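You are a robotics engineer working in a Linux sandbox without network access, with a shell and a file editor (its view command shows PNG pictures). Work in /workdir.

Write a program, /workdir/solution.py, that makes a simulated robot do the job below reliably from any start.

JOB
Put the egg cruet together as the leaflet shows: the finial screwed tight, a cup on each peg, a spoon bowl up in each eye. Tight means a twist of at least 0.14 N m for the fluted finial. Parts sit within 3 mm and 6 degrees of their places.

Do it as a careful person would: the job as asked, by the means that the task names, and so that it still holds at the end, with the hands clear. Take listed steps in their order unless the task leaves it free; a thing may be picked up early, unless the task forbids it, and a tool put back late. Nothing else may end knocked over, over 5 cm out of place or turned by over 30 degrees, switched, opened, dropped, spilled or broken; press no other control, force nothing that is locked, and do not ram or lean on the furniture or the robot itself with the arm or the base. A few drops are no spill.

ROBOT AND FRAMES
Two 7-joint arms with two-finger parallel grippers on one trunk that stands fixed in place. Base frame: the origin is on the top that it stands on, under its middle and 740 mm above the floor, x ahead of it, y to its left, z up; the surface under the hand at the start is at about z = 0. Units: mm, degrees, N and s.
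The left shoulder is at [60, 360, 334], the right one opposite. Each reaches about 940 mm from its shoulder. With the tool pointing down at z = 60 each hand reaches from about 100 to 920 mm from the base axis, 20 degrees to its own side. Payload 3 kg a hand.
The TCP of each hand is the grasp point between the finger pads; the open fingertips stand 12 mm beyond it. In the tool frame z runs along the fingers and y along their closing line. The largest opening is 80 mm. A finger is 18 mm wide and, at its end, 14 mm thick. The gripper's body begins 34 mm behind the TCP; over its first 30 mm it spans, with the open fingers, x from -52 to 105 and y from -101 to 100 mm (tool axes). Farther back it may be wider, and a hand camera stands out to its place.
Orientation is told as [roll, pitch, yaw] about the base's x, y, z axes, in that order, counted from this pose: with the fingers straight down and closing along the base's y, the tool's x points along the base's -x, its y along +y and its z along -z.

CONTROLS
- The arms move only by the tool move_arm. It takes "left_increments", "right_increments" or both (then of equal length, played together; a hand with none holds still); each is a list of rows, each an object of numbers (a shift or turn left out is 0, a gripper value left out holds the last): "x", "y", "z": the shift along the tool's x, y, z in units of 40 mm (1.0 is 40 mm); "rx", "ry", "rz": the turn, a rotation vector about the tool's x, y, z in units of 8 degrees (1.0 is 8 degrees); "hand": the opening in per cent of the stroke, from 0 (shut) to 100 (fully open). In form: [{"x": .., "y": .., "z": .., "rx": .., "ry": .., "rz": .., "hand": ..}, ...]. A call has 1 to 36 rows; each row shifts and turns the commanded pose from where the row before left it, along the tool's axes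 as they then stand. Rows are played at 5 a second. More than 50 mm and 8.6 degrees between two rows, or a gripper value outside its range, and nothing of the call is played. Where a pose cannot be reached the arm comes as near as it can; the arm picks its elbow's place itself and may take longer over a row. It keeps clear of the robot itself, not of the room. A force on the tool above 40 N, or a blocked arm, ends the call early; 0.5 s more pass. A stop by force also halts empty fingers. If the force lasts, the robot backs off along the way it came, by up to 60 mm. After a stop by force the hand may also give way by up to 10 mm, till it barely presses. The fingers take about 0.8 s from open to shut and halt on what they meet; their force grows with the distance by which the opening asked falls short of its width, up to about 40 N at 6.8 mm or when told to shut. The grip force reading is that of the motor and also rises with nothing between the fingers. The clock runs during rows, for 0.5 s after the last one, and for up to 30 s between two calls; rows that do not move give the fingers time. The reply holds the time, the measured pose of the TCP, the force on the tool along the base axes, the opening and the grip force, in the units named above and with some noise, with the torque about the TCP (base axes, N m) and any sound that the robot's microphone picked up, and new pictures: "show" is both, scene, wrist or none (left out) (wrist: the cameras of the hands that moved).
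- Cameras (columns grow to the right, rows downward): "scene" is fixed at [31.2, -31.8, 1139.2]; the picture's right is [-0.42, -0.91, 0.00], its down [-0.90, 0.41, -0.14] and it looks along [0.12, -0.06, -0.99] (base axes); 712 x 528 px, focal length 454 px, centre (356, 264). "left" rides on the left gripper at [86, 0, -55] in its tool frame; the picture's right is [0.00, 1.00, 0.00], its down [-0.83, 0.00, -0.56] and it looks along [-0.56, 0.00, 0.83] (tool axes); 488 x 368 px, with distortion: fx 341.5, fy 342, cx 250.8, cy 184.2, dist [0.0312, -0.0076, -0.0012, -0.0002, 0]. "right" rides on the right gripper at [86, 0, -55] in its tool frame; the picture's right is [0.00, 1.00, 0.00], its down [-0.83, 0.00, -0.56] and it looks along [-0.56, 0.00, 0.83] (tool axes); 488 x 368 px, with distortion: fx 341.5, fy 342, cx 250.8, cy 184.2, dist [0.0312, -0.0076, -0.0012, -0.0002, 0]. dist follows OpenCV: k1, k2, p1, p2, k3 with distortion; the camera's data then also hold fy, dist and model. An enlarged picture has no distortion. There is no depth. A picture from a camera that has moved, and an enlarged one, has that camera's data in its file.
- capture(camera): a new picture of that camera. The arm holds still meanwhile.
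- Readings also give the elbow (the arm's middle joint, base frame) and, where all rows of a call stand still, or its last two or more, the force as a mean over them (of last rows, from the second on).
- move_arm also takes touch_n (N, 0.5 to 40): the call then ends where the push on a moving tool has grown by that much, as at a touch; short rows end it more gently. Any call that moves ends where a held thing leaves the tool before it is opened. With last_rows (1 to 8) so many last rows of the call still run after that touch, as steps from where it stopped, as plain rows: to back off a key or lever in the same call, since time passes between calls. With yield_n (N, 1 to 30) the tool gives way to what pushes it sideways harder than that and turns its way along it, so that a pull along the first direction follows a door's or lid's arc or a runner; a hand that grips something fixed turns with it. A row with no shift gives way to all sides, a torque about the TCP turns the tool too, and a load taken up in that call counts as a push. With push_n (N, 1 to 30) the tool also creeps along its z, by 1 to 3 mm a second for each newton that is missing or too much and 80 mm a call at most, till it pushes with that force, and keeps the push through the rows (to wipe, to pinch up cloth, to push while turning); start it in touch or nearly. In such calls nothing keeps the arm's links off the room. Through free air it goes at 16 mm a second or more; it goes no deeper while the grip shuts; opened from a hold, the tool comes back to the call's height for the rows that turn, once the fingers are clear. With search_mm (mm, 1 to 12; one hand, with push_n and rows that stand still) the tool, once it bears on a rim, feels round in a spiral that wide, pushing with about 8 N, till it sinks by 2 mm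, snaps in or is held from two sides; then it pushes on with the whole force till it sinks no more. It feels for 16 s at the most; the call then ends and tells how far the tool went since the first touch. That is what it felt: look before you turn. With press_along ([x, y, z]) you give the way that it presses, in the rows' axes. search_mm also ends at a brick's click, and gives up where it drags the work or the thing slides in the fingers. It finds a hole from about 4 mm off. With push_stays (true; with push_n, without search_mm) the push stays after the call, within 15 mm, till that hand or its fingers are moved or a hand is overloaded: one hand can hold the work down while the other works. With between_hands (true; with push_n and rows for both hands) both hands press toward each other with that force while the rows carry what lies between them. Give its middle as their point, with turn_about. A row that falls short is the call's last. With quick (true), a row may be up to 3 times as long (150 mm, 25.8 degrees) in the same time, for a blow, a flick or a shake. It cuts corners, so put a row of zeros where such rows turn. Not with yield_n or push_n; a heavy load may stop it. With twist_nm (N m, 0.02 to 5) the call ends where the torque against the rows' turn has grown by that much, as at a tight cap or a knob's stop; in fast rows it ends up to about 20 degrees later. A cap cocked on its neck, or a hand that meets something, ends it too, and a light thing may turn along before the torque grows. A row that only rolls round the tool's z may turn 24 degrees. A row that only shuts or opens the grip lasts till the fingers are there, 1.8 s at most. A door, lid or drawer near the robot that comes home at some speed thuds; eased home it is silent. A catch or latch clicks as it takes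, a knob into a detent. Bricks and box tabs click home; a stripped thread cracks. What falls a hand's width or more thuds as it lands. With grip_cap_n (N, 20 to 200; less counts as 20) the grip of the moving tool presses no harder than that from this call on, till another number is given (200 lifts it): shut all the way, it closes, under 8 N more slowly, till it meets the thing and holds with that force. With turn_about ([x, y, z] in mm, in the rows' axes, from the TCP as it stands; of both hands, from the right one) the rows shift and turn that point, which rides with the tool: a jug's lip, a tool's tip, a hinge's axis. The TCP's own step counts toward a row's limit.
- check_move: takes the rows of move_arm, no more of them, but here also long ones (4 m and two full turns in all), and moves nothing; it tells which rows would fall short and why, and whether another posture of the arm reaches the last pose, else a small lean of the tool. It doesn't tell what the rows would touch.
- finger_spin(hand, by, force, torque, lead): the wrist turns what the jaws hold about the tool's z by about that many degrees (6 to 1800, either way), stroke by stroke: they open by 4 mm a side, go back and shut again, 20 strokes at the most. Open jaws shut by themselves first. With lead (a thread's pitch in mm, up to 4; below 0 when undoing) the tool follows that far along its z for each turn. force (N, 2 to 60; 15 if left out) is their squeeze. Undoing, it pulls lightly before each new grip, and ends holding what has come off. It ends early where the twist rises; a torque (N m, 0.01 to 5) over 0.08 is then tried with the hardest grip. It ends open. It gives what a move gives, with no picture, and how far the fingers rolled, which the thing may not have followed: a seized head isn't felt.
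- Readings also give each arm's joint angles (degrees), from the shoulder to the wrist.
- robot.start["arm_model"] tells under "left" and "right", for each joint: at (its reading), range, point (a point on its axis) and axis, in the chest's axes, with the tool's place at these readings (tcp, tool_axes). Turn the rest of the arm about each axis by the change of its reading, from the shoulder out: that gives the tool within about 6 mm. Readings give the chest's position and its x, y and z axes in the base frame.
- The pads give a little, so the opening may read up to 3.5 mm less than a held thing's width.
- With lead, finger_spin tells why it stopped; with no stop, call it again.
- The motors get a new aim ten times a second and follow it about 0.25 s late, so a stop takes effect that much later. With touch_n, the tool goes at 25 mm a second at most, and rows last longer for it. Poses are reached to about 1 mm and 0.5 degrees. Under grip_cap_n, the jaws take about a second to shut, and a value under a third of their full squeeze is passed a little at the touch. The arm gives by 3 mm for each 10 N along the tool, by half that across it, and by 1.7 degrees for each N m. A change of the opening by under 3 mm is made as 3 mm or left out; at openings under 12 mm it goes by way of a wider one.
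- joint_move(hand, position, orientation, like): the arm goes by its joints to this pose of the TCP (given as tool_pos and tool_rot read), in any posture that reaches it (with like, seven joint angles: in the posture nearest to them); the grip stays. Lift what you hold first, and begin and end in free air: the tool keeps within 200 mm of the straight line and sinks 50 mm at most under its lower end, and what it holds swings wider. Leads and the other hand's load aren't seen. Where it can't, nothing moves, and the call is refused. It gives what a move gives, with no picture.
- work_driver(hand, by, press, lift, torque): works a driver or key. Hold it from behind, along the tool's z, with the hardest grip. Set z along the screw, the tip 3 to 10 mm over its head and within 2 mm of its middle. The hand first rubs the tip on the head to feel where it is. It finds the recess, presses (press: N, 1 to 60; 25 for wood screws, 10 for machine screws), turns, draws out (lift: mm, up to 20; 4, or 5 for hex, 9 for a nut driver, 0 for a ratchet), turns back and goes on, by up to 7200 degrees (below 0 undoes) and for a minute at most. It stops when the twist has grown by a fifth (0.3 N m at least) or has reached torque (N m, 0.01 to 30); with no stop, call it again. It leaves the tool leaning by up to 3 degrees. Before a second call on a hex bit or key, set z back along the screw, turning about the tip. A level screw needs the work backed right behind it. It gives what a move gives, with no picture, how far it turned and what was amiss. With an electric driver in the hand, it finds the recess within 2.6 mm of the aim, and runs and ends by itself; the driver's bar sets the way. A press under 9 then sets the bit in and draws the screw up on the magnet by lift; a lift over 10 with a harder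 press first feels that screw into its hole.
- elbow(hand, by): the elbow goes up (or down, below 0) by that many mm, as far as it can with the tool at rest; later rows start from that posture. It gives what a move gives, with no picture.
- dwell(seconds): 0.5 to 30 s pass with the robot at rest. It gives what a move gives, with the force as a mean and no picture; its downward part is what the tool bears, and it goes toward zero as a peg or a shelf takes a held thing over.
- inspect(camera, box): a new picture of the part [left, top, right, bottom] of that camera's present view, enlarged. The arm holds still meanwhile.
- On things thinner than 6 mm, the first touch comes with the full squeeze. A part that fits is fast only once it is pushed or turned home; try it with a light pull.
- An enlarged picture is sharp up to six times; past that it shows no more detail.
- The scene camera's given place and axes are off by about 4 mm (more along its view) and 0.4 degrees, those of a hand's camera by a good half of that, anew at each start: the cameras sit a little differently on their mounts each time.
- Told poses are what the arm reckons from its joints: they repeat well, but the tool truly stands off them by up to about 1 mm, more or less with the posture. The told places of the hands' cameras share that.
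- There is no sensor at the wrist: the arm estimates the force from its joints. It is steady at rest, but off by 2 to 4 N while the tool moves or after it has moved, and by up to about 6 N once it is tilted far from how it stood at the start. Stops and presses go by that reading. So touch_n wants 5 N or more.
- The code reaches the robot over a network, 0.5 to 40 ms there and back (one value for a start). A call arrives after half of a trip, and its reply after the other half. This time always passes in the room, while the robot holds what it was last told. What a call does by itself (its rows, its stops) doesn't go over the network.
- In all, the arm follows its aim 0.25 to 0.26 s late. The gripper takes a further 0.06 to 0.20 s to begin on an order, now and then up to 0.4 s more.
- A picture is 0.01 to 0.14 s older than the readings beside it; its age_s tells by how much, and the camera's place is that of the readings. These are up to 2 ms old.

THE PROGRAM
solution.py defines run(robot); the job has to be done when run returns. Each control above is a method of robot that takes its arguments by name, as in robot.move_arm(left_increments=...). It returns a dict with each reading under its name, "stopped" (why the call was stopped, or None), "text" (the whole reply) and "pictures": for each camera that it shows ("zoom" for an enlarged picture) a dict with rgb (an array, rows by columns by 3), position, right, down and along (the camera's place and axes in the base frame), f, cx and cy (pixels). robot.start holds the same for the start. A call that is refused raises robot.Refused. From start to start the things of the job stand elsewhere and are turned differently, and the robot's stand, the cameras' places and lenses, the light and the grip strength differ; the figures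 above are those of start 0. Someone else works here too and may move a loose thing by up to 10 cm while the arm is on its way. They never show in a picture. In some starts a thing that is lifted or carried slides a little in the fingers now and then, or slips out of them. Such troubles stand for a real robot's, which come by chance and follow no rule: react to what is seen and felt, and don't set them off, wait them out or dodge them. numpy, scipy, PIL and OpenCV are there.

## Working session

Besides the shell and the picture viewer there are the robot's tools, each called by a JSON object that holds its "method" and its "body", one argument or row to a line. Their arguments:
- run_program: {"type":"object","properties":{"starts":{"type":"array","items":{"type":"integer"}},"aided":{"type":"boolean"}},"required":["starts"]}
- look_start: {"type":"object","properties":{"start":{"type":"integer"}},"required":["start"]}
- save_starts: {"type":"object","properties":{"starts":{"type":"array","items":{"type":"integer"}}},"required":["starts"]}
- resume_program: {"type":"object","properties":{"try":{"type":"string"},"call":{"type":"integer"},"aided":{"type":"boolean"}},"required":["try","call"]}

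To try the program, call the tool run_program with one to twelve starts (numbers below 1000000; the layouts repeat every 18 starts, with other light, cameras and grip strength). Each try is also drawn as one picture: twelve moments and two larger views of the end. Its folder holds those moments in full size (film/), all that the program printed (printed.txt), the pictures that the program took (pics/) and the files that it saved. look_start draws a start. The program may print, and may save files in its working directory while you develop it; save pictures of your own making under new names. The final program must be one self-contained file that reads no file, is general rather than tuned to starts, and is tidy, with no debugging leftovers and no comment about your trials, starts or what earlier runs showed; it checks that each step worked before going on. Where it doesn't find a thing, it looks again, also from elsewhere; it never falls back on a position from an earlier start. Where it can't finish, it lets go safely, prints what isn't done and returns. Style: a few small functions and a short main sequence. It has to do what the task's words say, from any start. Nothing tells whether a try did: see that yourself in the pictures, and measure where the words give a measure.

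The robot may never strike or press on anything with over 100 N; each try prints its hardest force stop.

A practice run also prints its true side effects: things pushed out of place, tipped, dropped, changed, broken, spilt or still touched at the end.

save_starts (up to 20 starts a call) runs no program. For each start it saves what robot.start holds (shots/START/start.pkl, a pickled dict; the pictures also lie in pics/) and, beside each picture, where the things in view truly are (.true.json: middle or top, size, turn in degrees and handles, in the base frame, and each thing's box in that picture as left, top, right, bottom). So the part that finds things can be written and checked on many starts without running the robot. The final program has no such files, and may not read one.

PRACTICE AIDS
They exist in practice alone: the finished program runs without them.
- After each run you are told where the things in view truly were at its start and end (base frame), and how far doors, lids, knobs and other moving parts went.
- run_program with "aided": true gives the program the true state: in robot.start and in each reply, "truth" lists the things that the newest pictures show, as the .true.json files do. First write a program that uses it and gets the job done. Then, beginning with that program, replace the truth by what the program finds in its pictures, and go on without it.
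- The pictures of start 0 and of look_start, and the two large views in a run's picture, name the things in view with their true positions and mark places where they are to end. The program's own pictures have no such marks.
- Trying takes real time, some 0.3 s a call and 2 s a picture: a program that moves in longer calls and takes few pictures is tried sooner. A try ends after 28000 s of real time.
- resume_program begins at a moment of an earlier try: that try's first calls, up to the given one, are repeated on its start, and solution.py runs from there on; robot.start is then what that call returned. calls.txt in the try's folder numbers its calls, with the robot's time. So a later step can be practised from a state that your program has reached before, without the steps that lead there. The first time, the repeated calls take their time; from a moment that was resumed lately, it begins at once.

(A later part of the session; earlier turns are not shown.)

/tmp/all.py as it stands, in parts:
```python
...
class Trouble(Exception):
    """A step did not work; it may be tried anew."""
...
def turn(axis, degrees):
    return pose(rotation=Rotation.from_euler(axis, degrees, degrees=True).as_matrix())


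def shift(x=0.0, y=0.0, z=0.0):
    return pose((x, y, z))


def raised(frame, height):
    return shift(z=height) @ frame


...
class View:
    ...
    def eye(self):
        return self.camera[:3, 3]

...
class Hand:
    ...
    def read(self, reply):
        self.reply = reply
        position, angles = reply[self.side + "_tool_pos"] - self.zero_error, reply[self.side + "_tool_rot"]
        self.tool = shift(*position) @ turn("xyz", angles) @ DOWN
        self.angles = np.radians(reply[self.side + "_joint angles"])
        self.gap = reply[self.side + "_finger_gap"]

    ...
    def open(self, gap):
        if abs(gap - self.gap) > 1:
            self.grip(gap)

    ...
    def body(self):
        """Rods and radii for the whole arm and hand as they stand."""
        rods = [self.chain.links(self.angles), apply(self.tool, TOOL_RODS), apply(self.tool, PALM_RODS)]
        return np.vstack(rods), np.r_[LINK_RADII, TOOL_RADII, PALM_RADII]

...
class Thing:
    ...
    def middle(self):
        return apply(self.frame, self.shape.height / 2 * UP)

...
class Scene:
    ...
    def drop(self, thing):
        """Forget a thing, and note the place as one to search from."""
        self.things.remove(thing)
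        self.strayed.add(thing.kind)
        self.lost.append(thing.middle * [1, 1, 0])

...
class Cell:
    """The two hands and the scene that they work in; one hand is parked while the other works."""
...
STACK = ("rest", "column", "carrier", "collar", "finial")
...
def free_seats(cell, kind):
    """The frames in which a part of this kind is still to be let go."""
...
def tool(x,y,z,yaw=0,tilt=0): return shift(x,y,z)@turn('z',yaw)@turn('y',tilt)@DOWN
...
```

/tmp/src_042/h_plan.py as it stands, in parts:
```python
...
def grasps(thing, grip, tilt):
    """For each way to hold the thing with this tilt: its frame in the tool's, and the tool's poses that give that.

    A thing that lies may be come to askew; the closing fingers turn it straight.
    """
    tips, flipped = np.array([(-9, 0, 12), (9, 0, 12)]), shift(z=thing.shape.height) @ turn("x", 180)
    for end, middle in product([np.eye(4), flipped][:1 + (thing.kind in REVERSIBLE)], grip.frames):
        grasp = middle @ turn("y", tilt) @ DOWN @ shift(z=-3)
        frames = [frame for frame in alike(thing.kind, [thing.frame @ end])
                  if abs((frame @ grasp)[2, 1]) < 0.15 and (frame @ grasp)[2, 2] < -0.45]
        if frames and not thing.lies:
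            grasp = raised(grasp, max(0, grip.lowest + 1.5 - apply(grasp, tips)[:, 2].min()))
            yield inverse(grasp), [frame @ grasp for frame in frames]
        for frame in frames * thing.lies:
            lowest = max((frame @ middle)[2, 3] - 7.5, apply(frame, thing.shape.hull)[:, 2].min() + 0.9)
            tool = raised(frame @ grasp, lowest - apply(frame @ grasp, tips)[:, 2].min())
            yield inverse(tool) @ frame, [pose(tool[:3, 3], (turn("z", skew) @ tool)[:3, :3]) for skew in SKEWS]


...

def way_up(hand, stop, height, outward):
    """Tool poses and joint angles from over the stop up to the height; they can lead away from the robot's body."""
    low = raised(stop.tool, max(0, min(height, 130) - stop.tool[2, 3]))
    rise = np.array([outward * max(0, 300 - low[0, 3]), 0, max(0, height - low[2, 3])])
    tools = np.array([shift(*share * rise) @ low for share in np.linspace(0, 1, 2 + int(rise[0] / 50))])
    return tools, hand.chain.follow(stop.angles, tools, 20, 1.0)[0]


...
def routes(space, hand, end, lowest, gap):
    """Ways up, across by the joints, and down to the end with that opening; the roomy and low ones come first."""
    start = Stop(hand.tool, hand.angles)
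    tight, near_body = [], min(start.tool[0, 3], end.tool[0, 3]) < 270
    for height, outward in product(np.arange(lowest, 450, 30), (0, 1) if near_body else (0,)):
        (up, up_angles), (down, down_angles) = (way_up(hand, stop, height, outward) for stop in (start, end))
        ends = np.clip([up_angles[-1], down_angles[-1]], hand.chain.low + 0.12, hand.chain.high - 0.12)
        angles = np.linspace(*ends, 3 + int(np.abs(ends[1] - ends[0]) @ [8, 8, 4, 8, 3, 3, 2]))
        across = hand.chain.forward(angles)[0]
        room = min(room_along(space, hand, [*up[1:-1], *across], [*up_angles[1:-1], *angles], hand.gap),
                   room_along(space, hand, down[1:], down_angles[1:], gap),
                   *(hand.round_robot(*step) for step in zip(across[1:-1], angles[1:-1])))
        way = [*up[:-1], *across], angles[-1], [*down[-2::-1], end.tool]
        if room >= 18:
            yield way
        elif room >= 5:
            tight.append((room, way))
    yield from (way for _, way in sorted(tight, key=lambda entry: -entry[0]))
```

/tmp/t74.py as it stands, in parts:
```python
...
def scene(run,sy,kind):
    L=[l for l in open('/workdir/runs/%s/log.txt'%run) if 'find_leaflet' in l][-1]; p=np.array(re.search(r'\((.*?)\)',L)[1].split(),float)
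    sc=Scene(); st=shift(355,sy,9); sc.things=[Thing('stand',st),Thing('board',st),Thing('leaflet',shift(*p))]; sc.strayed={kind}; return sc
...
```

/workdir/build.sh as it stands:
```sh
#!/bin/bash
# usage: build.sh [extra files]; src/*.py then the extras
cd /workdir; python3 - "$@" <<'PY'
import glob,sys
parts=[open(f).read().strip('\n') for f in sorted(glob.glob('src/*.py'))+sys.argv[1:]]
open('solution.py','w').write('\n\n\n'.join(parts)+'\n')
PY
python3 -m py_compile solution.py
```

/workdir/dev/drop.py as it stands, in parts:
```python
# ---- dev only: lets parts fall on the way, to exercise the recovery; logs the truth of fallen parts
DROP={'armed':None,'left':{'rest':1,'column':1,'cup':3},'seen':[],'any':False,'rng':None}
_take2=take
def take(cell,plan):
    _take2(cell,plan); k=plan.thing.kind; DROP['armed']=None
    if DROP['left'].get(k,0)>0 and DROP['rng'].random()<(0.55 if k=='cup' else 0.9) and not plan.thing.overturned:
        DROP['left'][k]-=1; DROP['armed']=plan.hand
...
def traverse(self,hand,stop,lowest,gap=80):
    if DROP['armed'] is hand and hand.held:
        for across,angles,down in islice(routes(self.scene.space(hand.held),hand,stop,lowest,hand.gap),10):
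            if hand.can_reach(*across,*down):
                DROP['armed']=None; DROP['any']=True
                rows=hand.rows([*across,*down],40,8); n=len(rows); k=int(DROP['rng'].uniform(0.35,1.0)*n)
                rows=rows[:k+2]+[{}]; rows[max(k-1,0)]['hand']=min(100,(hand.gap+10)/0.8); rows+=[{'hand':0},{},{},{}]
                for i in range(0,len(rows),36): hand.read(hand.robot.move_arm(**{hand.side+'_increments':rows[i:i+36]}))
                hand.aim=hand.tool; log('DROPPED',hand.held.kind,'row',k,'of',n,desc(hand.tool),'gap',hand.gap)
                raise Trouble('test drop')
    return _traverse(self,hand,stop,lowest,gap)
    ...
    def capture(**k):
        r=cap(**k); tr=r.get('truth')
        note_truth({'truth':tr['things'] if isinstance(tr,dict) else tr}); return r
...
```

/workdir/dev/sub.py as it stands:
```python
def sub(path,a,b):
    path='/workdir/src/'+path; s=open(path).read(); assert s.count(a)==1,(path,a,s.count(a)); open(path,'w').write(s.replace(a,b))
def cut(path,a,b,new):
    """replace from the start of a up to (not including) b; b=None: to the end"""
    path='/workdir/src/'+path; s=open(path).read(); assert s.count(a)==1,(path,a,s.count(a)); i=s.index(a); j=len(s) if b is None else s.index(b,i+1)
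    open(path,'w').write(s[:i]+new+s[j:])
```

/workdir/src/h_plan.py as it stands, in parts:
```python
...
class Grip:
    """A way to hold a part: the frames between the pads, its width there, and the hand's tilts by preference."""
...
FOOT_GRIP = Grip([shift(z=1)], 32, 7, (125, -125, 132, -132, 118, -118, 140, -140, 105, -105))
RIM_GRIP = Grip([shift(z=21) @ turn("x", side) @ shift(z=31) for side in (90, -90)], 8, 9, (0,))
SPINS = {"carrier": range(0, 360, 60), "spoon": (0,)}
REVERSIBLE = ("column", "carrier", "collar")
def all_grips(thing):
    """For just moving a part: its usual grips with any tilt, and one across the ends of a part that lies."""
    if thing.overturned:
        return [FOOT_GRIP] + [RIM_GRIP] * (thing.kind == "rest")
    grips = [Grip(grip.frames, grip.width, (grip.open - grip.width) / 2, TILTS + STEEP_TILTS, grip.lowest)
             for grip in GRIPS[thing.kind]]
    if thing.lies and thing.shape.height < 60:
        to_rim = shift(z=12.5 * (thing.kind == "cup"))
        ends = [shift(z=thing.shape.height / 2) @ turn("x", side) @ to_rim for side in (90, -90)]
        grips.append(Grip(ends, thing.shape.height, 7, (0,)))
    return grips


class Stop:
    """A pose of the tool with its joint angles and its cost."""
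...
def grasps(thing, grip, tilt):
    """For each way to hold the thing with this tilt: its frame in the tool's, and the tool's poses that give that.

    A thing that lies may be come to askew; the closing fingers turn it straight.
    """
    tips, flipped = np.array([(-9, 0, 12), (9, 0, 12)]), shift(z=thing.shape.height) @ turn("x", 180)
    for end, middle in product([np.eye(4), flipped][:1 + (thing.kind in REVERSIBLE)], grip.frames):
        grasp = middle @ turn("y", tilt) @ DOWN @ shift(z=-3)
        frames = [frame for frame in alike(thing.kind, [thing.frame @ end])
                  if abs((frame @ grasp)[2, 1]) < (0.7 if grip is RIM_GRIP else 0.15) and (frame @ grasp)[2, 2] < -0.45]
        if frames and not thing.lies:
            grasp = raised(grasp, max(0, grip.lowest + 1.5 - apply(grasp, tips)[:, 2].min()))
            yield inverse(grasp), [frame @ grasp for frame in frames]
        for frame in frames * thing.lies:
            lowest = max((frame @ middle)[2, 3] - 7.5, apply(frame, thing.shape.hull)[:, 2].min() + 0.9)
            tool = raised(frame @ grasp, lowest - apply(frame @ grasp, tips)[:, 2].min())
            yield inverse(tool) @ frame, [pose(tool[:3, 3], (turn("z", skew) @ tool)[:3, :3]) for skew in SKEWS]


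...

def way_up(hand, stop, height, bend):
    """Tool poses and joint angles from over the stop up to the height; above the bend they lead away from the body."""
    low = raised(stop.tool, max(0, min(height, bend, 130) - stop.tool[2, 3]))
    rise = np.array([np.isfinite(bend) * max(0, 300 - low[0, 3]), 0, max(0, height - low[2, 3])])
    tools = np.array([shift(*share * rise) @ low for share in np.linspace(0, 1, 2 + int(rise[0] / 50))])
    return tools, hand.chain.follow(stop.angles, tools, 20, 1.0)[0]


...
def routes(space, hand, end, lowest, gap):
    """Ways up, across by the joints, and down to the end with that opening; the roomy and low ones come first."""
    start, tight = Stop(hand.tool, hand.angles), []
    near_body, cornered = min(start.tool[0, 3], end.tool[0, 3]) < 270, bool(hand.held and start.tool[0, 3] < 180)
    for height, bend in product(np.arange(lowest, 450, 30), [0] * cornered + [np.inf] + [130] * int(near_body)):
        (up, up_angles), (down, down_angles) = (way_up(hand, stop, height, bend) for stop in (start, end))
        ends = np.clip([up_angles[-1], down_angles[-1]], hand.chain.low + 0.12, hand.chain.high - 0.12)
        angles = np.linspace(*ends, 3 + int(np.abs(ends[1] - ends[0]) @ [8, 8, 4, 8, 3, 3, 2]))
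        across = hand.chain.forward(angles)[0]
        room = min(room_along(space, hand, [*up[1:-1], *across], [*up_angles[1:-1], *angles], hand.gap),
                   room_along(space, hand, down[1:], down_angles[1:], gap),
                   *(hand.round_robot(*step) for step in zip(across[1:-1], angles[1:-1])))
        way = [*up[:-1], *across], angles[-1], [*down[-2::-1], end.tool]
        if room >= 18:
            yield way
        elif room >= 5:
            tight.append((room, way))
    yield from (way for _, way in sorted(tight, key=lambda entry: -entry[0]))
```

```bash
cd /workdir && diff -r src /tmp/src_042 && echo "src unchanged" && python3 - <<'E'
import sys; sys.path.insert(0,'dev')
from sub import sub
f='h_plan.py'
sub(f,'''def way_up(hand, stop, height, outward):
    """Tool poses and joint angles from over the stop up to the height; they can lead away from the robot's body."""
    low = raised(stop.tool, max(0, min(height, 130) - stop.tool[2, 3]))
    rise = np.array([outward * max(0, 300 - low[0, 3]), 0, max(0, height - low[2, 3])])
''','''def way_up(hand, stop, height, bend):
    """Tool poses and joint angles from over the stop up to the height; above the bend they lead away from the body."""
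    low = raised(stop.tool, max(0, min(height, bend, 130) - stop.tool[2, 3]))
    rise = np.array([np.isfinite(bend) * max(0, 300 - low[0, 3]), 0, max(0, height - low[2, 3])])
''')
sub(f,'''    start = Stop(hand.tool, hand.angles)
    tight, near_body = [], min(start.tool[0, 3], end.tool[0, 3]) < 270
    for height, outward in product(np.arange(lowest, 450, 30), (0, 1) if near_body else (0,)):
        (up, up_angles), (down, down_angles) = (way_up(hand, stop, height, outward) for stop in (start, end))
''','''    start, tight = Stop(hand.tool, hand.angles), []
    near_body, cornered = min(start.tool[0, 3], end.tool[0, 3]) < 270, bool(hand.held and start.tool[0, 3] < 180)
    for height, bend in product(np.arange(lowest, 450, 30), [0] * cornered + [np.inf] + [130] * int(near_body)):
        (up, up_angles), (down, down_angles) = (way_up(hand, stop, height, bend) for stop in (start, end))
''')
sub(f,'''SPINS = {''','''RIM_GRIP = Grip([shift(z=21) @ turn("x", side) @ shift(z=31) for side in (90, -90)], 8, 9, (0,))
SPINS = {''')
sub(f,'''        return [FOOT_GRIP]
''','''        return [FOOT_GRIP] + [RIM_GRIP] * (thing.kind == "rest")
''')
sub(f,'''if abs((frame @ grasp)[2, 1]) < 0.15 and''','''if abs((frame @ grasp)[2, 1]) < (0.7 if grip is RIM_GRIP else 0.15) and''')
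E
diff -r src /tmp/src_042 | head -40; timeout 500 python3 /tmp/t72.py "[('rest',(432,46),72,y) for y in (30,120,210,300)]+[('rest',(440,200),100,30),('rest',(440,200),55,30)]"
```

```text
src unchanged
diff -r src/h_plan.py /tmp/src_042/h_plan.py
23d22
< RIM_GRIP = Grip([shift(z=21) @ turn("x", side) @ shift(z=31) for side in (90, -90)], 8, 9, (0,))
31c30
<         return [FOOT_GRIP] + [RIM_GRIP] * (thing.kind == "rest")
---
>         return [FOOT_GRIP]
100c99
<                   if abs((frame @ grasp)[2, 1]) < (0.7 if grip is RIM_GRIP else 0.15) and (frame @ grasp)[2, 2] < -0.45]
---
>                   if abs((frame @ grasp)[2, 1]) < 0.15 and (frame @ grasp)[2, 2] < -0.45]
175,178c174,177
< def way_up(hand, stop, height, bend):
<     """Tool poses and joint angles from over the stop up to the height; above the bend they lead away from the body."""
<     low = raised(stop.tool, max(0, min(height, bend, 130) - stop.tool[2, 3]))
<     rise = np.array([np.isfinite(bend) * max(0, 300 - low[0, 3]), 0, max(0, height - low[2, 3])])
---
> def way_up(hand, stop, height, outward):
>     """Tool poses and joint angles from over the stop up to the height; they can lead away from the robot's body."""
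>     low = raised(stop.tool, max(0, min(height, 130) - stop.tool[2, 3]))
>     rise = np.array([outward * max(0, 300 - low[0, 3]), 0, max(0, height - low[2, 3])])
190,193c189,192
<     start, tight = Stop(hand.tool, hand.angles), []
<     near_body, cornered = min(start.tool[0, 3], end.tool[0, 3]) < 270, bool(hand.held and start.tool[0, 3] < 180)
<     for height, bend in product(np.arange(lowest, 450, 30), [0] * cornered + [np.inf] + [130] * int(near_body)):
<         (up, up_angles), (down, down_angles) = (way_up(hand, stop, height, bend) for stop in (start, end))
---
>     start = Stop(hand.tool, hand.angles)
>     tight, near_body = [], min(start.tool[0, 3], end.tool[0, 3]) < 270
>     for height, outward in product(np.arange(lowest, 450, 30), (0, 1) if near_body else (0,)):
>         (up, up_angles), (down, down_angles) = (way_up(hand, stop, height, outward) for stop in (start, end))
rest (432, 46) 72 30 -20
  take rest [432.  46.  61.] right 0.8 w 8 (423 51 96) yaw 119 tilt 14 -> (443 162 83) yaw 30 tilt 14 lean 83 2s
  take rest [435. 160.  24.] left 3.8 w 18.6 (435 157 44) yaw -75 tilt 52 -> (356 -22 61) yaw -59 tilt 52 lean 0 4s
rest (432, 46) 72 120 -20
  take rest [432.  46.  61.] left 0.3 w 8 (434 41 96) yaw -150 tilt 0 -> (446 -357 81) yaw -30 tilt -14 lean 83 2s
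  take rest [ 455. -360.   24.] right 4.0 w 18.6 (455 -362 44) yaw -75 tilt 52 -> (356 -17 61) yaw 59 tilt 52 lean 0 4s
rest (432, 46) 72 210 -20
  take rest [432.  46.  61.] right 0.3 w 8 (436 48 96) yaw 120 tilt 0 -> (443 162 81) yaw -149 tilt -14 lean 83 2s
  take rest [435. 160.  24.] left 3.8 w 18.6 (435 157 44) yaw -75 tilt 52 -> (356 -22 61) yaw -59 tilt 52 lean 0 4s
rest (432, 46) 72 300 -20
  take rest [432.  46.  61.] right 0.4 w 8 (429 50 96) yaw 30 tilt 0 -> (443 162 81) yaw 30 tilt 14 lean 83 3s
  take rest [435. 160.  24.] left 3.8 w 18.6 (435 157 44) yaw -75 tilt 52 -> (356 -22 61) yaw -59 tilt 52 lean 0 4s
rest (440, 200) 100 30 -20
  take rest [440. 200.  49.] left 0.0 w 8 (454 198 83) yaw -60 tilt 14 -> (456 -349 82) yaw -90 tilt -14 lean 83 3s
  take rest [ 455. -360.   24.] right 4.0 w 18.6 (455 -362 44) yaw -75 tilt 52 -> (356 -17 61) yaw 59 tilt 52 lean 0 4s
rest (440, 200) 55 30 -20
  take rest [440. 200.  38.] right 4.8 w 8 (427 192 69) yaw -60 tilt 0 -> (443 162 80) yaw -149 tilt -14 lean 83 3s
  take rest [435. 160.  24.] left 3.8 w 18.6 (435 157 44) yaw -75 tilt 52 -> (356 -22 61) yaw -59 tilt 52 lean 0 4s
```

```bash
cd /workdir && cat > dev/resume.py <<'E'
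# ---- dev only: resume after a drop; DONE are seated already, the job runs up to LAST
_find_leaflet=Cell.find_leaflet
def find_leaflet(self):
    _find_leaflet(self); self.scene.strayed={LAST}
    for k in STACK[:STACK.index(LAST)]:
        t=Thing(k,np.eye(4)); self.scene.things.append(t); t.frame=t.seat=free_seats(self,k)[0]
Cell.find_leaflet=find_leaflet
_fill=fill
def fill(cell,kind):
    _fill(cell,kind)
    if kind==LAST: raise Trouble('END OF TEST, all well')
_run3=run
def run(robot):
    for side in ('left','right'):
        if side not in robot.start.get('pictures',{}):
            robot.start.setdefault('pictures',{})[side]=robot.capture(camera=side)['pictures'][side]
    _run3(robot)
E
echo "LAST='rest'" > /tmp/last.py; ./build.sh dev/debug.py /tmp/last.py dev/resume.py; awk 'length>120' src/*.py; sed -n 44,52p runs/041_start155/log.txt | cut -c1-150
```

```text
[204 393s] take gap 21.8 cpu 0
[206 401s] DROPPED column row 19 of 23 (355 -17 198) yaw 60 tilt 60 gap 0.0
[206 401s] !! Trying anew: test drop
[209 404s]   seen_in_seat column d [ 0.5 -1.9 -0.   0.1  0.1  0. ] share 0.15 shown 1.00 ev -36 (355.7 -21.8 55.5) ln 0.1
[215 413s]   seen_in_seat column d [-0.1 -0.5 -0.  -0.  -0.   0. ] share 0.18 shown 1.00 ev -26 (355.1 -20.4 55.5) ln 0.0
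[220 420s]   seen_in_seat column d [ 0.2 -0.7 -0.  -0.   0.  -0. ] share 0.19 shown 1.00 ev -24 (355.4 -20.6 55.5) ln 0.0
[224 428s]   seen_in_seat column d [-0.1 -0.3  0.   0.  -0.1 -0. ] share 0.17 shown 1.00 ev -27 (355.1 -20.2 55.5) ln 0.1
[224 428s] drop [('column', [355.0, -20.0, 76.0])] cpu 0
[227 433s] TRUTH cream column [523.0, -95.0, 12.0] tilt 90 yaw 3.0
```

{"method": "resume_program", "body": {
  "try": "041_start153",
  "call": 121
}}

```text
start 153: the program ran to its end; ended at 922 s after 240 calls; force stops 0; side effects: none; picture: runs/043_start153/film.png
truly, at the start (base frame, mm): spoon rest middle [471.0, 58.0, 24.0], turned 162.0 degrees; cream column middle [381.0, 39.0, 29.0], turned -19.0 degrees; spoon carrier middle [439.0, -284.0, 17.0], turned -135.0 degrees; black collar middle [236.0, 78.0, 16.0], turned -84.0 degrees; plated egg cup middle [229.0, 276.0, 36.0], turned 178.0 degrees; egg spoon middle [254.0, -365.0, 65.0], turned -90.0 degrees; plated egg cup middle [142.0, 157.0, 27.0], turned -148.0 degrees; egg spoon middle [254.0, -415.0, 65.0], turned -90.0 degrees; plated egg cup middle [331.0, 150.0, 36.0], turned 2.0 degrees; egg spoon middle [254.0, -465.0, 65.0], turned -90.0 degrees; egg spoon middle [314.0, -366.0, 65.0], turned -90.0 degrees; plated egg cup middle [312.0, 55.0, 36.0], turned -175.0 degrees; egg spoon middle [314.0, -415.0, 65.0], turned -90.0 degrees; plated egg cup middle [354.0, 278.0, 36.0], turned 79.0 degrees; egg spoon middle [314.0, -465.0, 65.0], turned -90.0 degrees; fluted finial middle [365.0, -324.0, 22.0], turned 26.0 degrees
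truly, at the end (base frame, mm): spoon rest middle [355.0, -120.0, 40.0], turned -105.0 degrees; cream column middle [381.0, 39.0, 29.0], turned -19.0 degrees; spoon carrier middle [439.0, -284.0, 17.0], turned -135.0 degrees; black collar middle [236.0, 78.0, 16.0], turned -84.0 degrees; plated egg cup middle [229.0, 276.0, 36.0], turned 178.0 degrees; egg spoon middle [254.0, -365.0, 65.0], turned -90.0 degrees; plated egg cup middle [142.0, 157.0, 27.0], turned -148.0 degrees; egg spoon middle [254.0, -415.0, 65.0], turned -90.0 degrees; plated egg cup middle [331.0, 150.0, 36.0], turned 2.0 degrees; egg spoon middle [254.0, -465.0, 65.0], turned -90.0 degrees; plated egg cup middle [420.0, 322.0, 19.0], turned 25.0 degrees; egg spoon middle [314.0, -366.0, 65.0], turned -90.0 degrees; plated egg cup middle [312.0, 55.0, 36.0], turned -175.0 degrees; egg spoon middle [314.0, -415.0, 65.0], turned -90.0 degrees; plated egg cup middle [354.0, 278.0, 36.0], turned 79.0 degrees; egg spoon middle [314.0, -465.0, 65.0], turned -90.0 degrees
Giving up: END OF TEST, all well. Not done: placing the rest, placing the column, placing the carrier, placing the collar, placing the finial, tightening the finial, placing the cups, placing the spoons.
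```

```bash
cd /workdir && grep -v "usual d" runs/043_start153/log.txt | tail -32 | cut -c1-200; echo "LAST='column'" > /tmp/last.py; ./build.sh dev/debug.py /tmp/last.py dev/resume.py
```

```text
[22 304s] calibrate [-0.3 -1.7  1.9 -0.1 -0.1 -0.1] (356.1 -119.6 9.0) ln 0.0 cpu 4
[41 344s] calibrate [ 1.1 -0.7 -0.   0.  -0.2 -0.1] (355.3 -120.6 9.0) ln 0.0 cpu 4
[46 360s]   find_leaflet leaflet d [-39.6  -2.3  -0.   -0.    0.1  -0.4] share 0.67 shown 0.48 ev 191 (536.1 -121.8 -0.0) ln 0.1
[51 371s]   find_leaflet leaflet d [-39.1  -1.    0.    0.   -0.2  -0.3] share 0.69 shown 0.48 ev 397 (536.5 -120.5 0.0) ln 0.2
[57 383s] identify [ 438. -298.] -> ('carrier', [440.2, -286.1, 17.0], 0) cpu 9
[58 383s] identify [ 372. -347.] -> ('finial', [369.2, -325.7, 21.7], 89) cpu 8
[71 442s] identify [235.  72.] -> ('collar', [238.3, 77.7, 16.0], 0) cpu 8
[72 442s] identify [385.  40.] -> ('column', [383.1, 39.1, 29.0], 0) cpu 8
[73 442s] identify [327.  54.] -> ('cup', [313.8, 55.0, 36.0], 0) cpu 8
[74 442s] identify [146. 141.] -> ('cup', [145.2, 155.9, 26.9], 0) cpu 8
[82 490s] identify [236. 269.] -> ('cup', [231.2, 276.7, 36.0], 0) cpu 8
[83 490s] identify [363. 288.] -> ('cup', [356.0, 278.4, 36.0], 0) cpu 8
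[84 490s] identify [332. 139.] -> ('cup', [332.6, 150.9, 36.0], 0) cpu 9
[96 556s] identify [419. 351.] -> ('cup', [421.7, 323.4, 19.3], 84) cpu 8
[153 767s] identify [439. -21.] -> ('rest', [432.7, -52.6, 42.4], 71) cpu 8
[160 795s] choose_plan none cpu 0
[165 807s] choose_plan rest [434. -54.  42.] left cost 1.1 | (425 -48 78) yaw -58 tilt -14 -> (472 93 78) yaw -30 tilt 29 cpu 1
[167 808s]   sees rest d [-4.7 -1.3 -0.1  0.   0.6 -0.4] share 0.56 shown 1.00 ev 80 (418.1 -65.1 37.7) ln 72.2
[175 821s] take gap 6.6 cpu 0
[180 826s]   see_held rest d [-1.9  0.5  2.1 -0.5 -2.4  1.4] share 0.55 shown 0.75 ev 37 (448.2 88.3 62.8) ln 83.0
[187 837s] make_room done cpu 3
[192 842s]   sees rest d [-8.1  6.   0.   0.   0.7 -3.7] share 0.07 shown 1.00 ev -108 (437.4 83.8 45.2) ln 83.7
[192 842s] drop [('rest', [455.0, 100.0, 47.0])] cpu 0
[195 842s] identify [448.  63.] -> ('rest', [448.4, 63.7, 24.1], 0) cpu 8
[210 874s] choose_plan rest [448.  64.  24.] right cost 3.8 | (448 65 45) yaw 74 tilt 52 -> (356 -118 61) yaw 60 tilt 52 cpu 1
[212 876s]   sees rest d [-1.4 -2.   0.1  0.   0.  -0. ] share 0.76 shown 0.76 ev 146 (447.0 61.7 9.1) ln 0.0
[220 888s] take gap 18.5 cpu 0
[225 894s]   see_held rest d [-0.5 -0.1 -0.   0.2 -0.3  0.2] share 0.57 shown 0.58 ev 59 (355.7 -120.2 152.7) ln 0.2
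[229 904s] lower True dz -0.6 cpu 0
[233 910s]   seen_in_seat rest d [-0.7  0.2 -0.2  0.1 -0.1  0. ] share 0.52 shown 0.72 ev 59 (355.1 -120.6 25.3) ln 0.1
[233 910s] !! Giving up: END OF TEST, all well. Not done: placing the rest, placing the column, placing the carrier, placing the collar, placing the finial, tightening the finial, placing the cups, pl
[238 922s] END real 1030 cpu 362
```

{"method": "resume_program", "body": {
  "try": "041_start155",
  "call": 224
}}

```text
start 155: the program ran to its end; ended at 798 s after 169 calls; force stops 0; side effects: none; picture: runs/044_start155/film.png
truly, at the start (base frame, mm): spoon rest middle [450.0, 140.0, 24.0], turned -90.0 degrees; cream column middle [327.0, 188.0, 29.0], turned -159.0 degrees; spoon carrier middle [450.0, -180.0, 17.0], turned -90.0 degrees; black collar middle [268.0, 375.0, 16.0], turned -136.0 degrees; plated egg cup middle [219.0, 159.0, 36.0], turned 39.0 degrees; egg spoon middle [254.0, -265.0, 65.0], turned -90.0 degrees; plated egg cup middle [136.0, 104.0, 27.0], turned 3.0 degrees; egg spoon middle [254.0, -315.0, 65.0], turned -90.0 degrees; plated egg cup middle [357.0, 295.0, 36.0], turned -148.0 degrees; egg spoon middle [254.0, -365.0, 65.0], turned -90.0 degrees; plated egg cup middle [549.0, 306.0, 19.0], turned 91.0 degrees; egg spoon middle [314.0, -266.0, 65.0], turned -90.0 degrees; plated egg cup middle [440.0, 235.0, 36.0], turned -90.0 degrees; egg spoon middle [314.0, -315.0, 65.0], turned -90.0 degrees; plated egg cup middle [459.0, 336.0, 36.0], turned 172.0 degrees; egg spoon middle [314.0, -365.0, 65.0], turned -90.0 degrees
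truly, at the end (base frame, mm): spoon rest middle [355.0, -20.0, 40.0], turned -46.0 degrees; cream column middle [355.0, -19.0, 75.0], turned 120.0 degrees; spoon carrier middle [450.0, -180.0, 17.0], turned -90.0 degrees; black collar middle [268.0, 375.0, 16.0], turned -136.0 degrees; plated egg cup middle [219.0, 159.0, 36.0], turned 39.0 degrees; egg spoon middle [254.0, -265.0, 65.0], turned -90.0 degrees; egg spoon middle [254.0, -315.0, 65.0], turned -90.0 degrees; plated egg cup middle [357.0, 295.0, 36.0], turned -149.0 degrees; egg spoon middle [254.0, -365.0, 65.0], turned -90.0 degrees; plated egg cup middle [549.0, 306.0, 19.0], turned 91.0 degrees; egg spoon middle [314.0, -266.0, 65.0], turned -90.0 degrees; plated egg cup middle [440.0, 235.0, 36.0], turned -90.0 degrees; egg spoon middle [314.0, -315.0, 65.0], turned -90.0 degrees; plated egg cup middle [459.0, 336.0, 36.0], turned 172.0 degrees; egg spoon middle [314.0, -365.0, 65.0], turned -90.0 degrees; fluted finial middle [355.0, -180.0, 29.0], turned -90.0 degrees
Giving up: END OF TEST, all well. Not done: placing the column, placing the carrier, placing the collar, placing the finial, tightening the finial, placing the cups, placing the spoons.
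```

```bash
cd /workdir && python3 - <<'E'
s=open('dev/drop.py').read()
s=s.replace("'left':{'rest':1,'column':1,'cup':3}","'left':{'rest':1,'column':1,'carrier':1,'collar':1,'finial':1,'cup':4}")
s=s.replace("(0.55 if k=='cup' else 0.9)","((0.95 if plan.thing.middle[0]<180 or plan.thing.lies else 0.3) if k=='cup' else 0.8)")
s=s.replace("k=int(DROP['rng'].uniform(0.35,1.0)*n)","k=min(n,int(DROP['rng'].uniform(0.35,1.0)*n if DROP['rng'].random()<0.25 else DROP['rng'].uniform(2,6)))")
open('dev/drop.py','w').write(s)
E
./build.sh dev/debug.py dev/drop.py
```

```text
(no output)
```

{"method": "run_program", "body": {
  "starts": [171,174,175,177,183,185],
  "aided": true
}}

```text
start 171: the program ran to its end; ended at 1513 s after 781 calls; force stops 0; side effects: none; picture: runs/045_start171/film.png
truly, at the start (base frame, mm): spoon rest middle [471.0, 58.0, 24.0], turned 162.0 degrees; cream column middle [381.0, 39.0, 29.0], turned -19.0 degrees; spoon carrier middle [439.0, -284.0, 17.0], turned -135.0 degrees; black collar middle [236.0, 78.0, 16.0], turned -84.0 degrees; egg spoon middle [254.0, -365.0, 65.0], turned -90.0 degrees; egg spoon middle [254.0, -415.0, 65.0], turned -90.0 degrees; plated egg cup middle [331.0, 150.0, 36.0], turned 2.0 degrees; egg spoon middle [254.0, -465.0, 65.0], turned -90.0 degrees; plated egg cup middle [420.0, 322.0, 19.0], turned 25.0 degrees; egg spoon middle [314.0, -366.0, 65.0], turned -90.0 degrees; plated egg cup middle [312.0, 55.0, 36.0], turned -175.0 degrees; egg spoon middle [314.0, -415.0, 65.0], turned -90.0 degrees; plated egg cup middle [354.0, 278.0, 36.0], turned 79.0 degrees; egg spoon middle [314.0, -465.0, 65.0], turned -90.0 degrees; fluted finial middle [365.0, -324.0, 22.0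], turned 26.0 degrees; cruet leaflet middle [630.0, -120.0, 133.0], turned -90.0 degrees
truly, at the end (base frame, mm): spoon rest middle [354.0, -120.0, 40.0], turned 104.0 degrees; cream column middle [355.0, -120.0, 75.0], turned -59.0 degrees; spoon carrier middle [354.0, -120.0, 103.0], turned -150.0 degrees; black collar middle [355.0, -119.0, 118.0], turned 72.0 degrees; plated egg cup middle [420.0, -158.0, 52.0], turned 163.0 degrees; egg spoon middle [254.0, -365.0, 65.0], turned -90.0 degrees; plated egg cup middle [289.0, -82.0, 52.0], turned 63.0 degrees; egg spoon middle [254.0, -415.0, 65.0], turned -90.0 degrees; plated egg cup middle [355.0, -195.0, 52.0], turned 34.0 degrees; egg spoon middle [254.0, -465.0, 65.0], turned -90.0 degrees; plated egg cup middle [355.0, -44.0, 52.0], turned 6.0 degrees; egg spoon middle [314.0, -366.0, 65.0], turned -90.0 degrees; plated egg cup middle [289.0, -157.0, 52.0], turned 34.0 degrees; egg spoon middle [314.0, -415.0, 65.0], turned -90.0 degrees; plated egg cup middle [421.0, -83.0, 52.0], turned 141.0 degrees; egg spoon middle [314.0, -465.0, 65.0], turned -90.0 degrees
Trying anew: test drop
Trying anew: test drop
Trying anew: test drop
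Trying anew: test drop
Trying anew: test drop
Trying anew: test drop
Trying anew: the cup is not where it was seen
Trying anew: test drop
Giving up: a place for a spoon is still empty. Not done: placing the spoons.

start 174: the program ran to its end; ended at 1737 s after 684 calls; force stops 0; side effects: ec collar on the floor; picture: runs/045_start174/film.png
truly, at the start (base frame, mm): spoon rest middle [450.0, 40.0, 24.0], turned -90.0 degrees; cream column middle [373.0, 87.0, 29.0], turned -164.0 degrees; spoon carrier middle [482.0, -304.0, 17.0], turned 16.0 degrees; plated egg cup middle [257.0, 73.0, 36.0], turned -150.0 degrees; egg spoon middle [254.0, -365.0, 65.0], turned -90.0 degrees; egg spoon middle [254.0, -415.0, 65.0], turned -90.0 degrees; plated egg cup middle [324.0, 169.0, 36.0], turned 140.0 degrees; egg spoon middle [254.0, -465.0, 65.0], turned -90.0 degrees; plated egg cup middle [379.0, 248.0, 36.0], turned -128.0 degrees; egg spoon middle [314.0, -366.0, 65.0], turned -90.0 degrees; plated egg cup middle [457.0, 146.0, 36.0], turned -5.0 degrees; egg spoon middle [314.0, -415.0, 65.0], turned -90.0 degrees; plated egg cup middle [552.0, 206.0, 19.0], turned 70.0 degrees; egg spoon middle [314.0, -465.0, 65.0], turned -90.0 degrees; fluted finial middle [381.0, -332.0, 22.0], turned -50.0 degrees; cruet leaflet middle [630.0, -120.0, 133.0], turned -90.0 degrees
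truly, at the end (base frame, mm): spoon rest middle [354.0, -120.0, 40.0], turned -59.0 degrees; cream column middle [355.0, -121.0, 75.0], turned -97.0 degrees; spoon carrier middle [356.0, -120.0, 103.0], turned 90.0 degrees; plated egg cup middle [257.0, 73.0, 36.0], turned -150.0 degrees; egg spoon middle [254.0, -365.0, 65.0], turned -90.0 degrees; egg spoon middle [254.0, -415.0, 65.0], turned -90.0 degrees; plated egg cup middle [324.0, 169.0, 36.0], turned 140.0 degrees; egg spoon middle [254.0, -465.0, 65.0], turned -90.0 degrees; plated egg cup middle [379.0, 248.0, 36.0], turned -128.0 degrees; egg spoon middle [314.0, -366.0, 65.0], turned -90.0 degrees; plated egg cup middle [457.0, 146.0, 36.0], turned -5.0 degrees; egg spoon middle [314.0, -415.0, 65.0], turned -90.0 degrees; plated egg cup middle [552.0, 206.0, 19.0], turned 70.0 degrees; egg spoon middle [314.0, -465.0, 65.0], turned -90.0 degrees; fluted finial middle [384.0, -334.0, 22.0], turned -37.0 degrees
Trying anew: test drop
Trying anew: test drop
Trying anew: test drop
Trying anew: no loose collar was found
Trying anew: no loose collar was found
Trying anew: no loose collar was found
Trying anew: no loose collar was found
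Trying anew: no loose collar was found
Trying anew: no loose collar was found
Giving up: no loose collar was found. Not done: placing the collar, placing the finial, tightening the finial, placing the cups, placing the spoons.

start 175: the program ran to its end; ended at 1737 s after 748 calls; force stops 0; side effects: none; picture: runs/045_start175/film.png
truly, at the start (base frame, mm): spoon rest middle [450.0, 140.0, 24.0], turned -90.0 degrees; cream column middle [328.0, 162.0, 29.0], turned 162.0 degrees; spoon carrier middle [463.0, -214.0, 17.0], turned 31.0 degrees; black collar middle [286.0, 371.0, 16.0], turned -107.0 degrees; plated egg cup middle [172.0, 95.0, 27.0], turned -56.0 degrees; egg spoon middle [254.0, -265.0, 65.0], turned -90.0 degrees; egg spoon middle [254.0, -315.0, 65.0], turned -90.0 degrees; plated egg cup middle [333.0, 248.0, 36.0], turned -72.0 degrees; egg spoon middle [254.0, -365.0, 65.0], turned -90.0 degrees; plated egg cup middle [428.0, 379.0, 36.0], turned 168.0 degrees; egg spoon middle [314.0, -266.0, 65.0], turned -90.0 degrees; plated egg cup middle [406.0, 239.0, 36.0], turned -171.0 degrees; egg spoon middle [314.0, -315.0, 65.0], turned -90.0 degrees; plated egg cup middle [576.0, 400.0, 19.0], turned -48.0 degrees; egg spoon middle [314.0, -365.0, 65.0], turned -90.0 degrees; fluted finial middle [381.0, -178.0, 22.0], turned 63.0 degrees
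truly, at the end (base frame, mm): spoon rest middle [355.0, -20.0, 40.0], turned -5.0 degrees; cream column middle [355.0, -20.0, 75.0], turned -85.0 degrees; spoon carrier middle [355.0, -20.0, 103.0], turned -90.0 degrees; black collar middle [354.0, -20.0, 118.0], turned 28.0 degrees; egg spoon middle [254.0, -265.0, 65.0], turned -90.0 degrees; egg spoon middle [254.0, -315.0, 65.0], turned -90.0 degrees; plated egg cup middle [333.0, 248.0, 36.0], turned -72.0 degrees; egg spoon middle [254.0, -365.0, 65.0], turned -90.0 degrees; plated egg cup middle [428.0, 379.0, 36.0], turned 168.0 degrees; egg spoon middle [314.0, -266.0, 65.0], turned -90.0 degrees; plated egg cup middle [406.0, 239.0, 36.0], turned -171.0 degrees; egg spoon middle [314.0, -315.0, 65.0], turned -90.0 degrees; plated egg cup middle [576.0, 400.0, 19.0], turned -48.0 degrees; egg spoon middle [314.0, -365.0, 65.0], turned -90.0 degrees
Trying anew: test drop
Trying anew: test drop
Trying anew: test drop
Trying anew: test drop
Trying anew: no loose finial was found
Trying anew: no loose finial was found
Trying anew: no loose finial was found
Trying anew: no loose finial was found
Trying anew: no loose finial was found
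Trying anew: no loose finial was found
Giving up: no loose finial was found. Not done: placing the finial, tightening the finial, placing the cups, placing the spoons.

start 177: the program ran to its end; ended at 1728 s after 864 calls; force stops 1, the hardest at 40 N; side effects: none; picture: runs/045_start177/film.png
truly, at the start (base frame, mm): spoon rest middle [450.0, 240.0, 24.0], turned -90.0 degrees; cream column middle [321.0, 215.0, 29.0], turned -36.0 degrees; spoon carrier middle [466.0, -106.0, 17.0], turned -76.0 degrees; black collar middle [115.0, 207.0, 7.0], turned -137.0 degrees; plated egg cup middle [257.0, 523.0, 18.0], turned -4.0 degrees; egg spoon middle [254.0, -165.0, 65.0], turned -90.0 degrees; plated egg cup middle [231.0, 312.0, 36.0], turned 177.0 degrees; egg spoon middle [254.0, -215.0, 65.0], turned -90.0 degrees; plated egg cup middle [318.0, 306.0, 36.0], turned -93.0 degrees; egg spoon middle [254.0, -265.0, 65.0], turned -90.0 degrees; plated egg cup middle [496.0, 525.0, 19.0], turned 90.0 degrees; egg spoon middle [314.0, -166.0, 65.0], turned -90.0 degrees; plated egg cup middle [426.0, 317.0, 36.0], turned -163.0 degrees; egg spoon middle [314.0, -215.0, 65.0], turned -90.0 degrees; plated egg cup middle [471.0, 408.0, 36.0], turned -177.0 degrees; egg spoon middle [314.0, -265.0, 65.0], turned -90.0 degrees
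truly, at the end (base frame, mm): spoon rest middle [355.0, 80.0, 40.0], turned 0.0 degrees; cream column middle [356.0, 80.0, 75.0], turned 146.0 degrees; spoon carrier middle [355.0, 81.0, 103.0], turned -150.0 degrees; black collar middle [355.0, 80.0, 118.0], turned 33.0 degrees; plated egg cup middle [289.0, 118.0, 52.0], turned 55.0 degrees; egg spoon middle [254.0, -165.0, 65.0], turned -90.0 degrees; plated egg cup middle [355.0, 5.0, 52.0], turned -121.0 degrees; egg spoon middle [254.0, -215.0, 65.0], turned -90.0 degrees; plated egg cup middle [420.0, 42.0, 52.0], turned -108.0 degrees; plated egg cup middle [355.0, 156.0, 52.0], turned 108.0 degrees; egg spoon middle [314.0, -166.0, 65.0], turned -90.0 degrees; plated egg cup middle [421.0, 119.0, 52.0], turned -118.0 degrees; egg spoon middle [314.0, -215.0, 65.0], turned -90.0 degrees; plated egg cup middle [289.0, 43.0, 52.0], turned 47.0 degrees; fluted finial middle [355.0, 80.0, 146.0], turned 3.0 degrees
Trying anew: test drop
Trying anew: test drop
Trying anew: test drop
Trying anew: test drop
Trying anew: test drop
Trying anew: test drop
Trying anew: the cup is not where it was seen
Trying anew: test drop
Trying anew: the left hand did not get through: out of reach
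Trying anew: test drop
Giving up: a place for a spoon is still empty. Not done: placing the spoons.

start 183: the program ran to its end; ended at 2063 s after 919 calls; force stops 0; side effects: none; picture: runs/045_start183/film.png
truly, at the start (base frame, mm): spoon rest middle [450.0, 40.0, 24.0], turned -90.0 degrees; cream column middle [328.0, 49.0, 29.0], turned 47.0 degrees; spoon carrier middle [450.0, -280.0, 17.0], turned -90.0 degrees; black collar middle [186.0, 244.0, 9.0], turned -85.0 degrees; plated egg cup middle [174.0, 2.0, 27.0], turned 109.0 degrees; egg spoon middle [254.0, -365.0, 65.0], turned -90.0 degrees; plated egg cup middle [130.0, 94.0, 27.0], turned -132.0 degrees; egg spoon middle [254.0, -415.0, 65.0], turned -90.0 degrees; plated egg cup middle [350.0, 135.0, 36.0], turned -90.0 degrees; egg spoon middle [254.0, -465.0, 65.0], turned -90.0 degrees; plated egg cup middle [492.0, 197.0, 36.0], turned -163.0 degrees; egg spoon middle [314.0, -366.0, 65.0], turned -90.0 degrees; plated egg cup middle [501.0, 275.0, 36.0], turned -23.0 degrees; egg spoon middle [314.0, -415.0, 65.0], turned -90.0 degrees; plated egg cup middle [417.0, 250.0, 36.0], turned 144.0 degrees; egg spoon middle [314.0, -465.0, 65.0], turned -90.0 degrees
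truly, at the end (base frame, mm): spoon rest middle [355.0, -119.0, 40.0], turned 0.0 degrees; cream column middle [355.0, -119.0, 75.0], turned 78.0 degrees; spoon carrier middle [354.0, -120.0, 103.0], turned 149.0 degrees; black collar middle [356.0, -120.0, 118.0], turned 16.0 degrees; plated egg cup middle [355.0, -195.0, 52.0], turned 121.0 degrees; egg spoon middle [254.0, -365.0, 65.0], turned -90.0 degrees; plated egg cup middle [332.0, 223.0, 36.0], turned -12.0 degrees; egg spoon middle [254.0, -415.0, 65.0], turned -90.0 degrees; plated egg cup middle [290.0, -82.0, 52.0], turned -29.0 degrees; egg spoon middle [254.0, -465.0, 65.0], turned -90.0 degrees; plated egg cup middle [420.0, -158.0, 52.0], turned 166.0 degrees; egg spoon middle [314.0, -366.0, 65.0], turned -90.0 degrees; plated egg cup middle [420.0, -82.0, 52.0], turned -53.0 degrees; egg spoon middle [314.0, -415.0, 65.0], turned -90.0 degrees; plated egg cup middle [356.0, -43.0, 52.0], turned -141.0 degrees; egg spoon middle [314.0, -465.0, 65.0], turned -90.0 degrees
Trying anew: test drop
Trying anew: test drop
Trying anew: test drop
Trying anew: test drop
Trying anew: test drop
Trying anew: test drop
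Trying anew: test drop
Trying anew: test drop
Trying anew: the cup could not be taken
Trying anew: the cup could not be taken
Trying anew: the cup could not be taken
Trying anew: the cup could not be taken
Trying anew: the cup could not be taken
Trying anew: the cup could not be taken
Trying anew: the cup could not be taken
Giving up: the cup could not be taken. Not done: placing the cups, placing the spoons.

start 185: the program ran to its end; ended at 1379 s after 722 calls; force stops 0; side effects: none; picture: runs/045_start185/film.png
truly, at the start (base frame, mm): spoon rest middle [450.0, 140.0, 24.0], turned -90.0 degrees; cream column middle [488.0, 55.0, 29.0], turned -43.0 degrees; spoon carrier middle [429.0, -236.0, 17.0], turned 88.0 degrees; black collar middle [155.0, 238.0, 7.0], turned -164.0 degrees; plated egg cup middle [284.0, 187.0, 36.0], turned 31.0 degrees; egg spoon middle [254.0, -265.0, 65.0], turned -90.0 degrees; plated egg cup middle [269.0, 360.0, 36.0], turned -165.0 degrees; egg spoon middle [254.0, -315.0, 65.0], turned -90.0 degrees; plated egg cup middle [549.0, 223.0, 18.0], turned -94.0 degrees; egg spoon middle [254.0, -365.0, 65.0], turned -90.0 degrees; plated egg cup middle [334.0, 292.0, 36.0], turned -176.0 degrees; egg spoon middle [314.0, -266.0, 65.0], turned -90.0 degrees; plated egg cup middle [400.0, 280.0, 36.0], turned 34.0 degrees; egg spoon middle [314.0, -315.0, 65.0], turned -90.0 degrees; plated egg cup middle [402.0, 355.0, 36.0], turned -178.0 degrees; egg spoon middle [314.0, -365.0, 65.0], turned -90.0 degrees
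truly, at the end (base frame, mm): spoon rest middle [355.0, -19.0, 40.0], turned -167.0 degrees; cream column middle [355.0, -21.0, 75.0], turned -75.0 degrees; spoon carrier middle [355.0, -21.0, 103.0], turned 30.0 degrees; black collar middle [356.0, -20.0, 118.0], turned -135.0 degrees; plated egg cup middle [284.0, 187.0, 36.0], turned 31.0 degrees; egg spoon middle [254.0, -265.0, 65.0], turned -90.0 degrees; plated egg cup middle [269.0, 360.0, 36.0], turned -166.0 degrees; egg spoon middle [254.0, -315.0, 65.0], turned -90.0 degrees; plated egg cup middle [549.0, 223.0, 18.0], turned -94.0 degrees; egg spoon middle [254.0, -365.0, 65.0], turned -90.0 degrees; plated egg cup middle [334.0, 292.0, 36.0], turned -176.0 degrees; egg spoon middle [314.0, -266.0, 65.0], turned -90.0 degrees; plated egg cup middle [400.0, 280.0, 36.0], turned 34.0 degrees; egg spoon middle [314.0, -315.0, 65.0], turned -90.0 degrees; plated egg cup middle [402.0, 355.0, 36.0], turned -178.0 degrees; egg spoon middle [314.0, -365.0, 65.0], turned -90.0 degrees
Trying anew: test drop
Trying anew: the left hand did not get through: stopped in row 5 (left hand): the held thing left the tool; the commanded pose is now the measured one
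Trying anew: test drop
Trying anew: test drop
Trying anew: test drop
Trying anew: the finial is not in the fingers (opening 0.7 mm)
Trying anew: the finial could not be taken
Trying anew: the finial could not be taken
Trying anew: the finial could not be taken
Trying anew: the finial could not be taken
Trying anew: the finial could not be taken
Giving up: the finial could not be taken. Not done: placing the finial, tightening the finial, placing the cups, placing the spoons.
```

```bash
cd /workdir; for s in 174 175; do echo "== $s"; grep "DROPPED\|TRUTH\|drop \[" runs/045_start$s/log.txt | cut -c1-130 | tail -9; done; echo == 177; grep -n -B6 -A4 "exceed\|40 N\|force" runs/045_start177/log.txt | grep -v "usual d" | cut -c1-200 | head -40
```

```text
== 174
[195 357s] TRUTH cream column [355.0, -121.0, 75.0] tilt 0 yaw -97.0
[211 383s] DROPPED carrier row 25 of 49 (404 -171 195) yaw -46 tilt 10 gap 0.0
[213 386s] drop [('carrier', [405.0, -174.0, 187.0])] cpu 0
[216 391s] TRUTH spoon carrier [437.0, -204.0, 32.0] tilt 29 yaw -180.0
[253 467s] TRUTH spoon carrier [356.0, -120.0, 103.0] tilt 0 yaw 90.0
[272 492s] DROPPED collar row 5 of 25 (224 227 186) yaw 5 tilt 42 gap 0.0
[275 497s] drop [('collar', [222.0, 227.0, 177.0])] cpu 0
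[278 500s] TRUTH black collar [-858.0, 282.0, -733.0] tilt 180 yaw 20.0
[341 687s] TRUTH cruet board [355.0, -120.0, 22.0] tilt 0 yaw -90.0
== 175
[283 513s] drop [('carrier', [355.0, -20.0, 104.0])] cpu 0
[286 519s] TRUTH spoon carrier [412.0, -39.0, 45.0] tilt 156 yaw 19.0
[327 598s] TRUTH spoon carrier [355.0, -20.0, 103.0] tilt 180 yaw -90.0
[345 621s] DROPPED collar row 2 of 26 (287 369 190) yaw -30 tilt 38 gap 0.3
[348 625s] drop [('collar', [286.0, 370.0, 181.0])] cpu 0
[388 695s] TRUTH black collar [354.0, -20.0, 118.0] tilt 0 yaw 28.0
[412 738s] DROPPED finial row 18 of 24 (354 -18 236) yaw 26 tilt 73 gap 0.0
[428 764s] drop [('finial', [355.0, -20.0, 152.0])] cpu 0
[431 771s] TRUTH fluted finial [-36.0, -102.0, 15.0] tilt 130 yaw -115.0
== 177
151-[677 1340s] TRUTH plated egg cup [421.0, 119.0, 52.0] tilt 0 yaw -118.0
152-[689 1367s] choose_plan cup [251. 235.  36.] right cost 1.7 | (251 234 60) yaw -105 tilt 15 -> (356 5 77) yaw -44 tilt 14 cpu 3
153-[691 1368s]   sees cup d [ 0.9  0.1 -0.1  0.  -0.   0. ] share 0.77 shown 1.00 ev 174 (252.3 235.5 8.9) ln 0.0
154-[699 1380s] take gap 42.2 cpu 0
156-[705 1394s]   see_held cup d [ 0.8  0.5 -0.3  0.3  0.   0.1] share 0.62 shown 0.64 ev 71 (354.6 7.5 57.5) ln 0.5
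157:[709 1400s]   * move_arm row 7 (right hand): passed its limit at 40 N (the readings are from after the stop);   [356.6, 4.2, 75.4] F [2.8, 0.2, 0.6] gap 41.8
158-[709 1400s] lower True dz -1.0 cpu 0
159-[713 1404s]   seen_in_seat cup d [-0.2  0.7 -0.8  0.  -0.1  0. ] share 0.75 shown 1.00 ev 163 (355.8 6.5 24.7) ln 0.1
160-[720 1420s] TRUTH plated egg cup [355.0, 5.0, 52.0] tilt 0 yaw -121.0
161-[722 1420s] choose_plan none cpu 1
```

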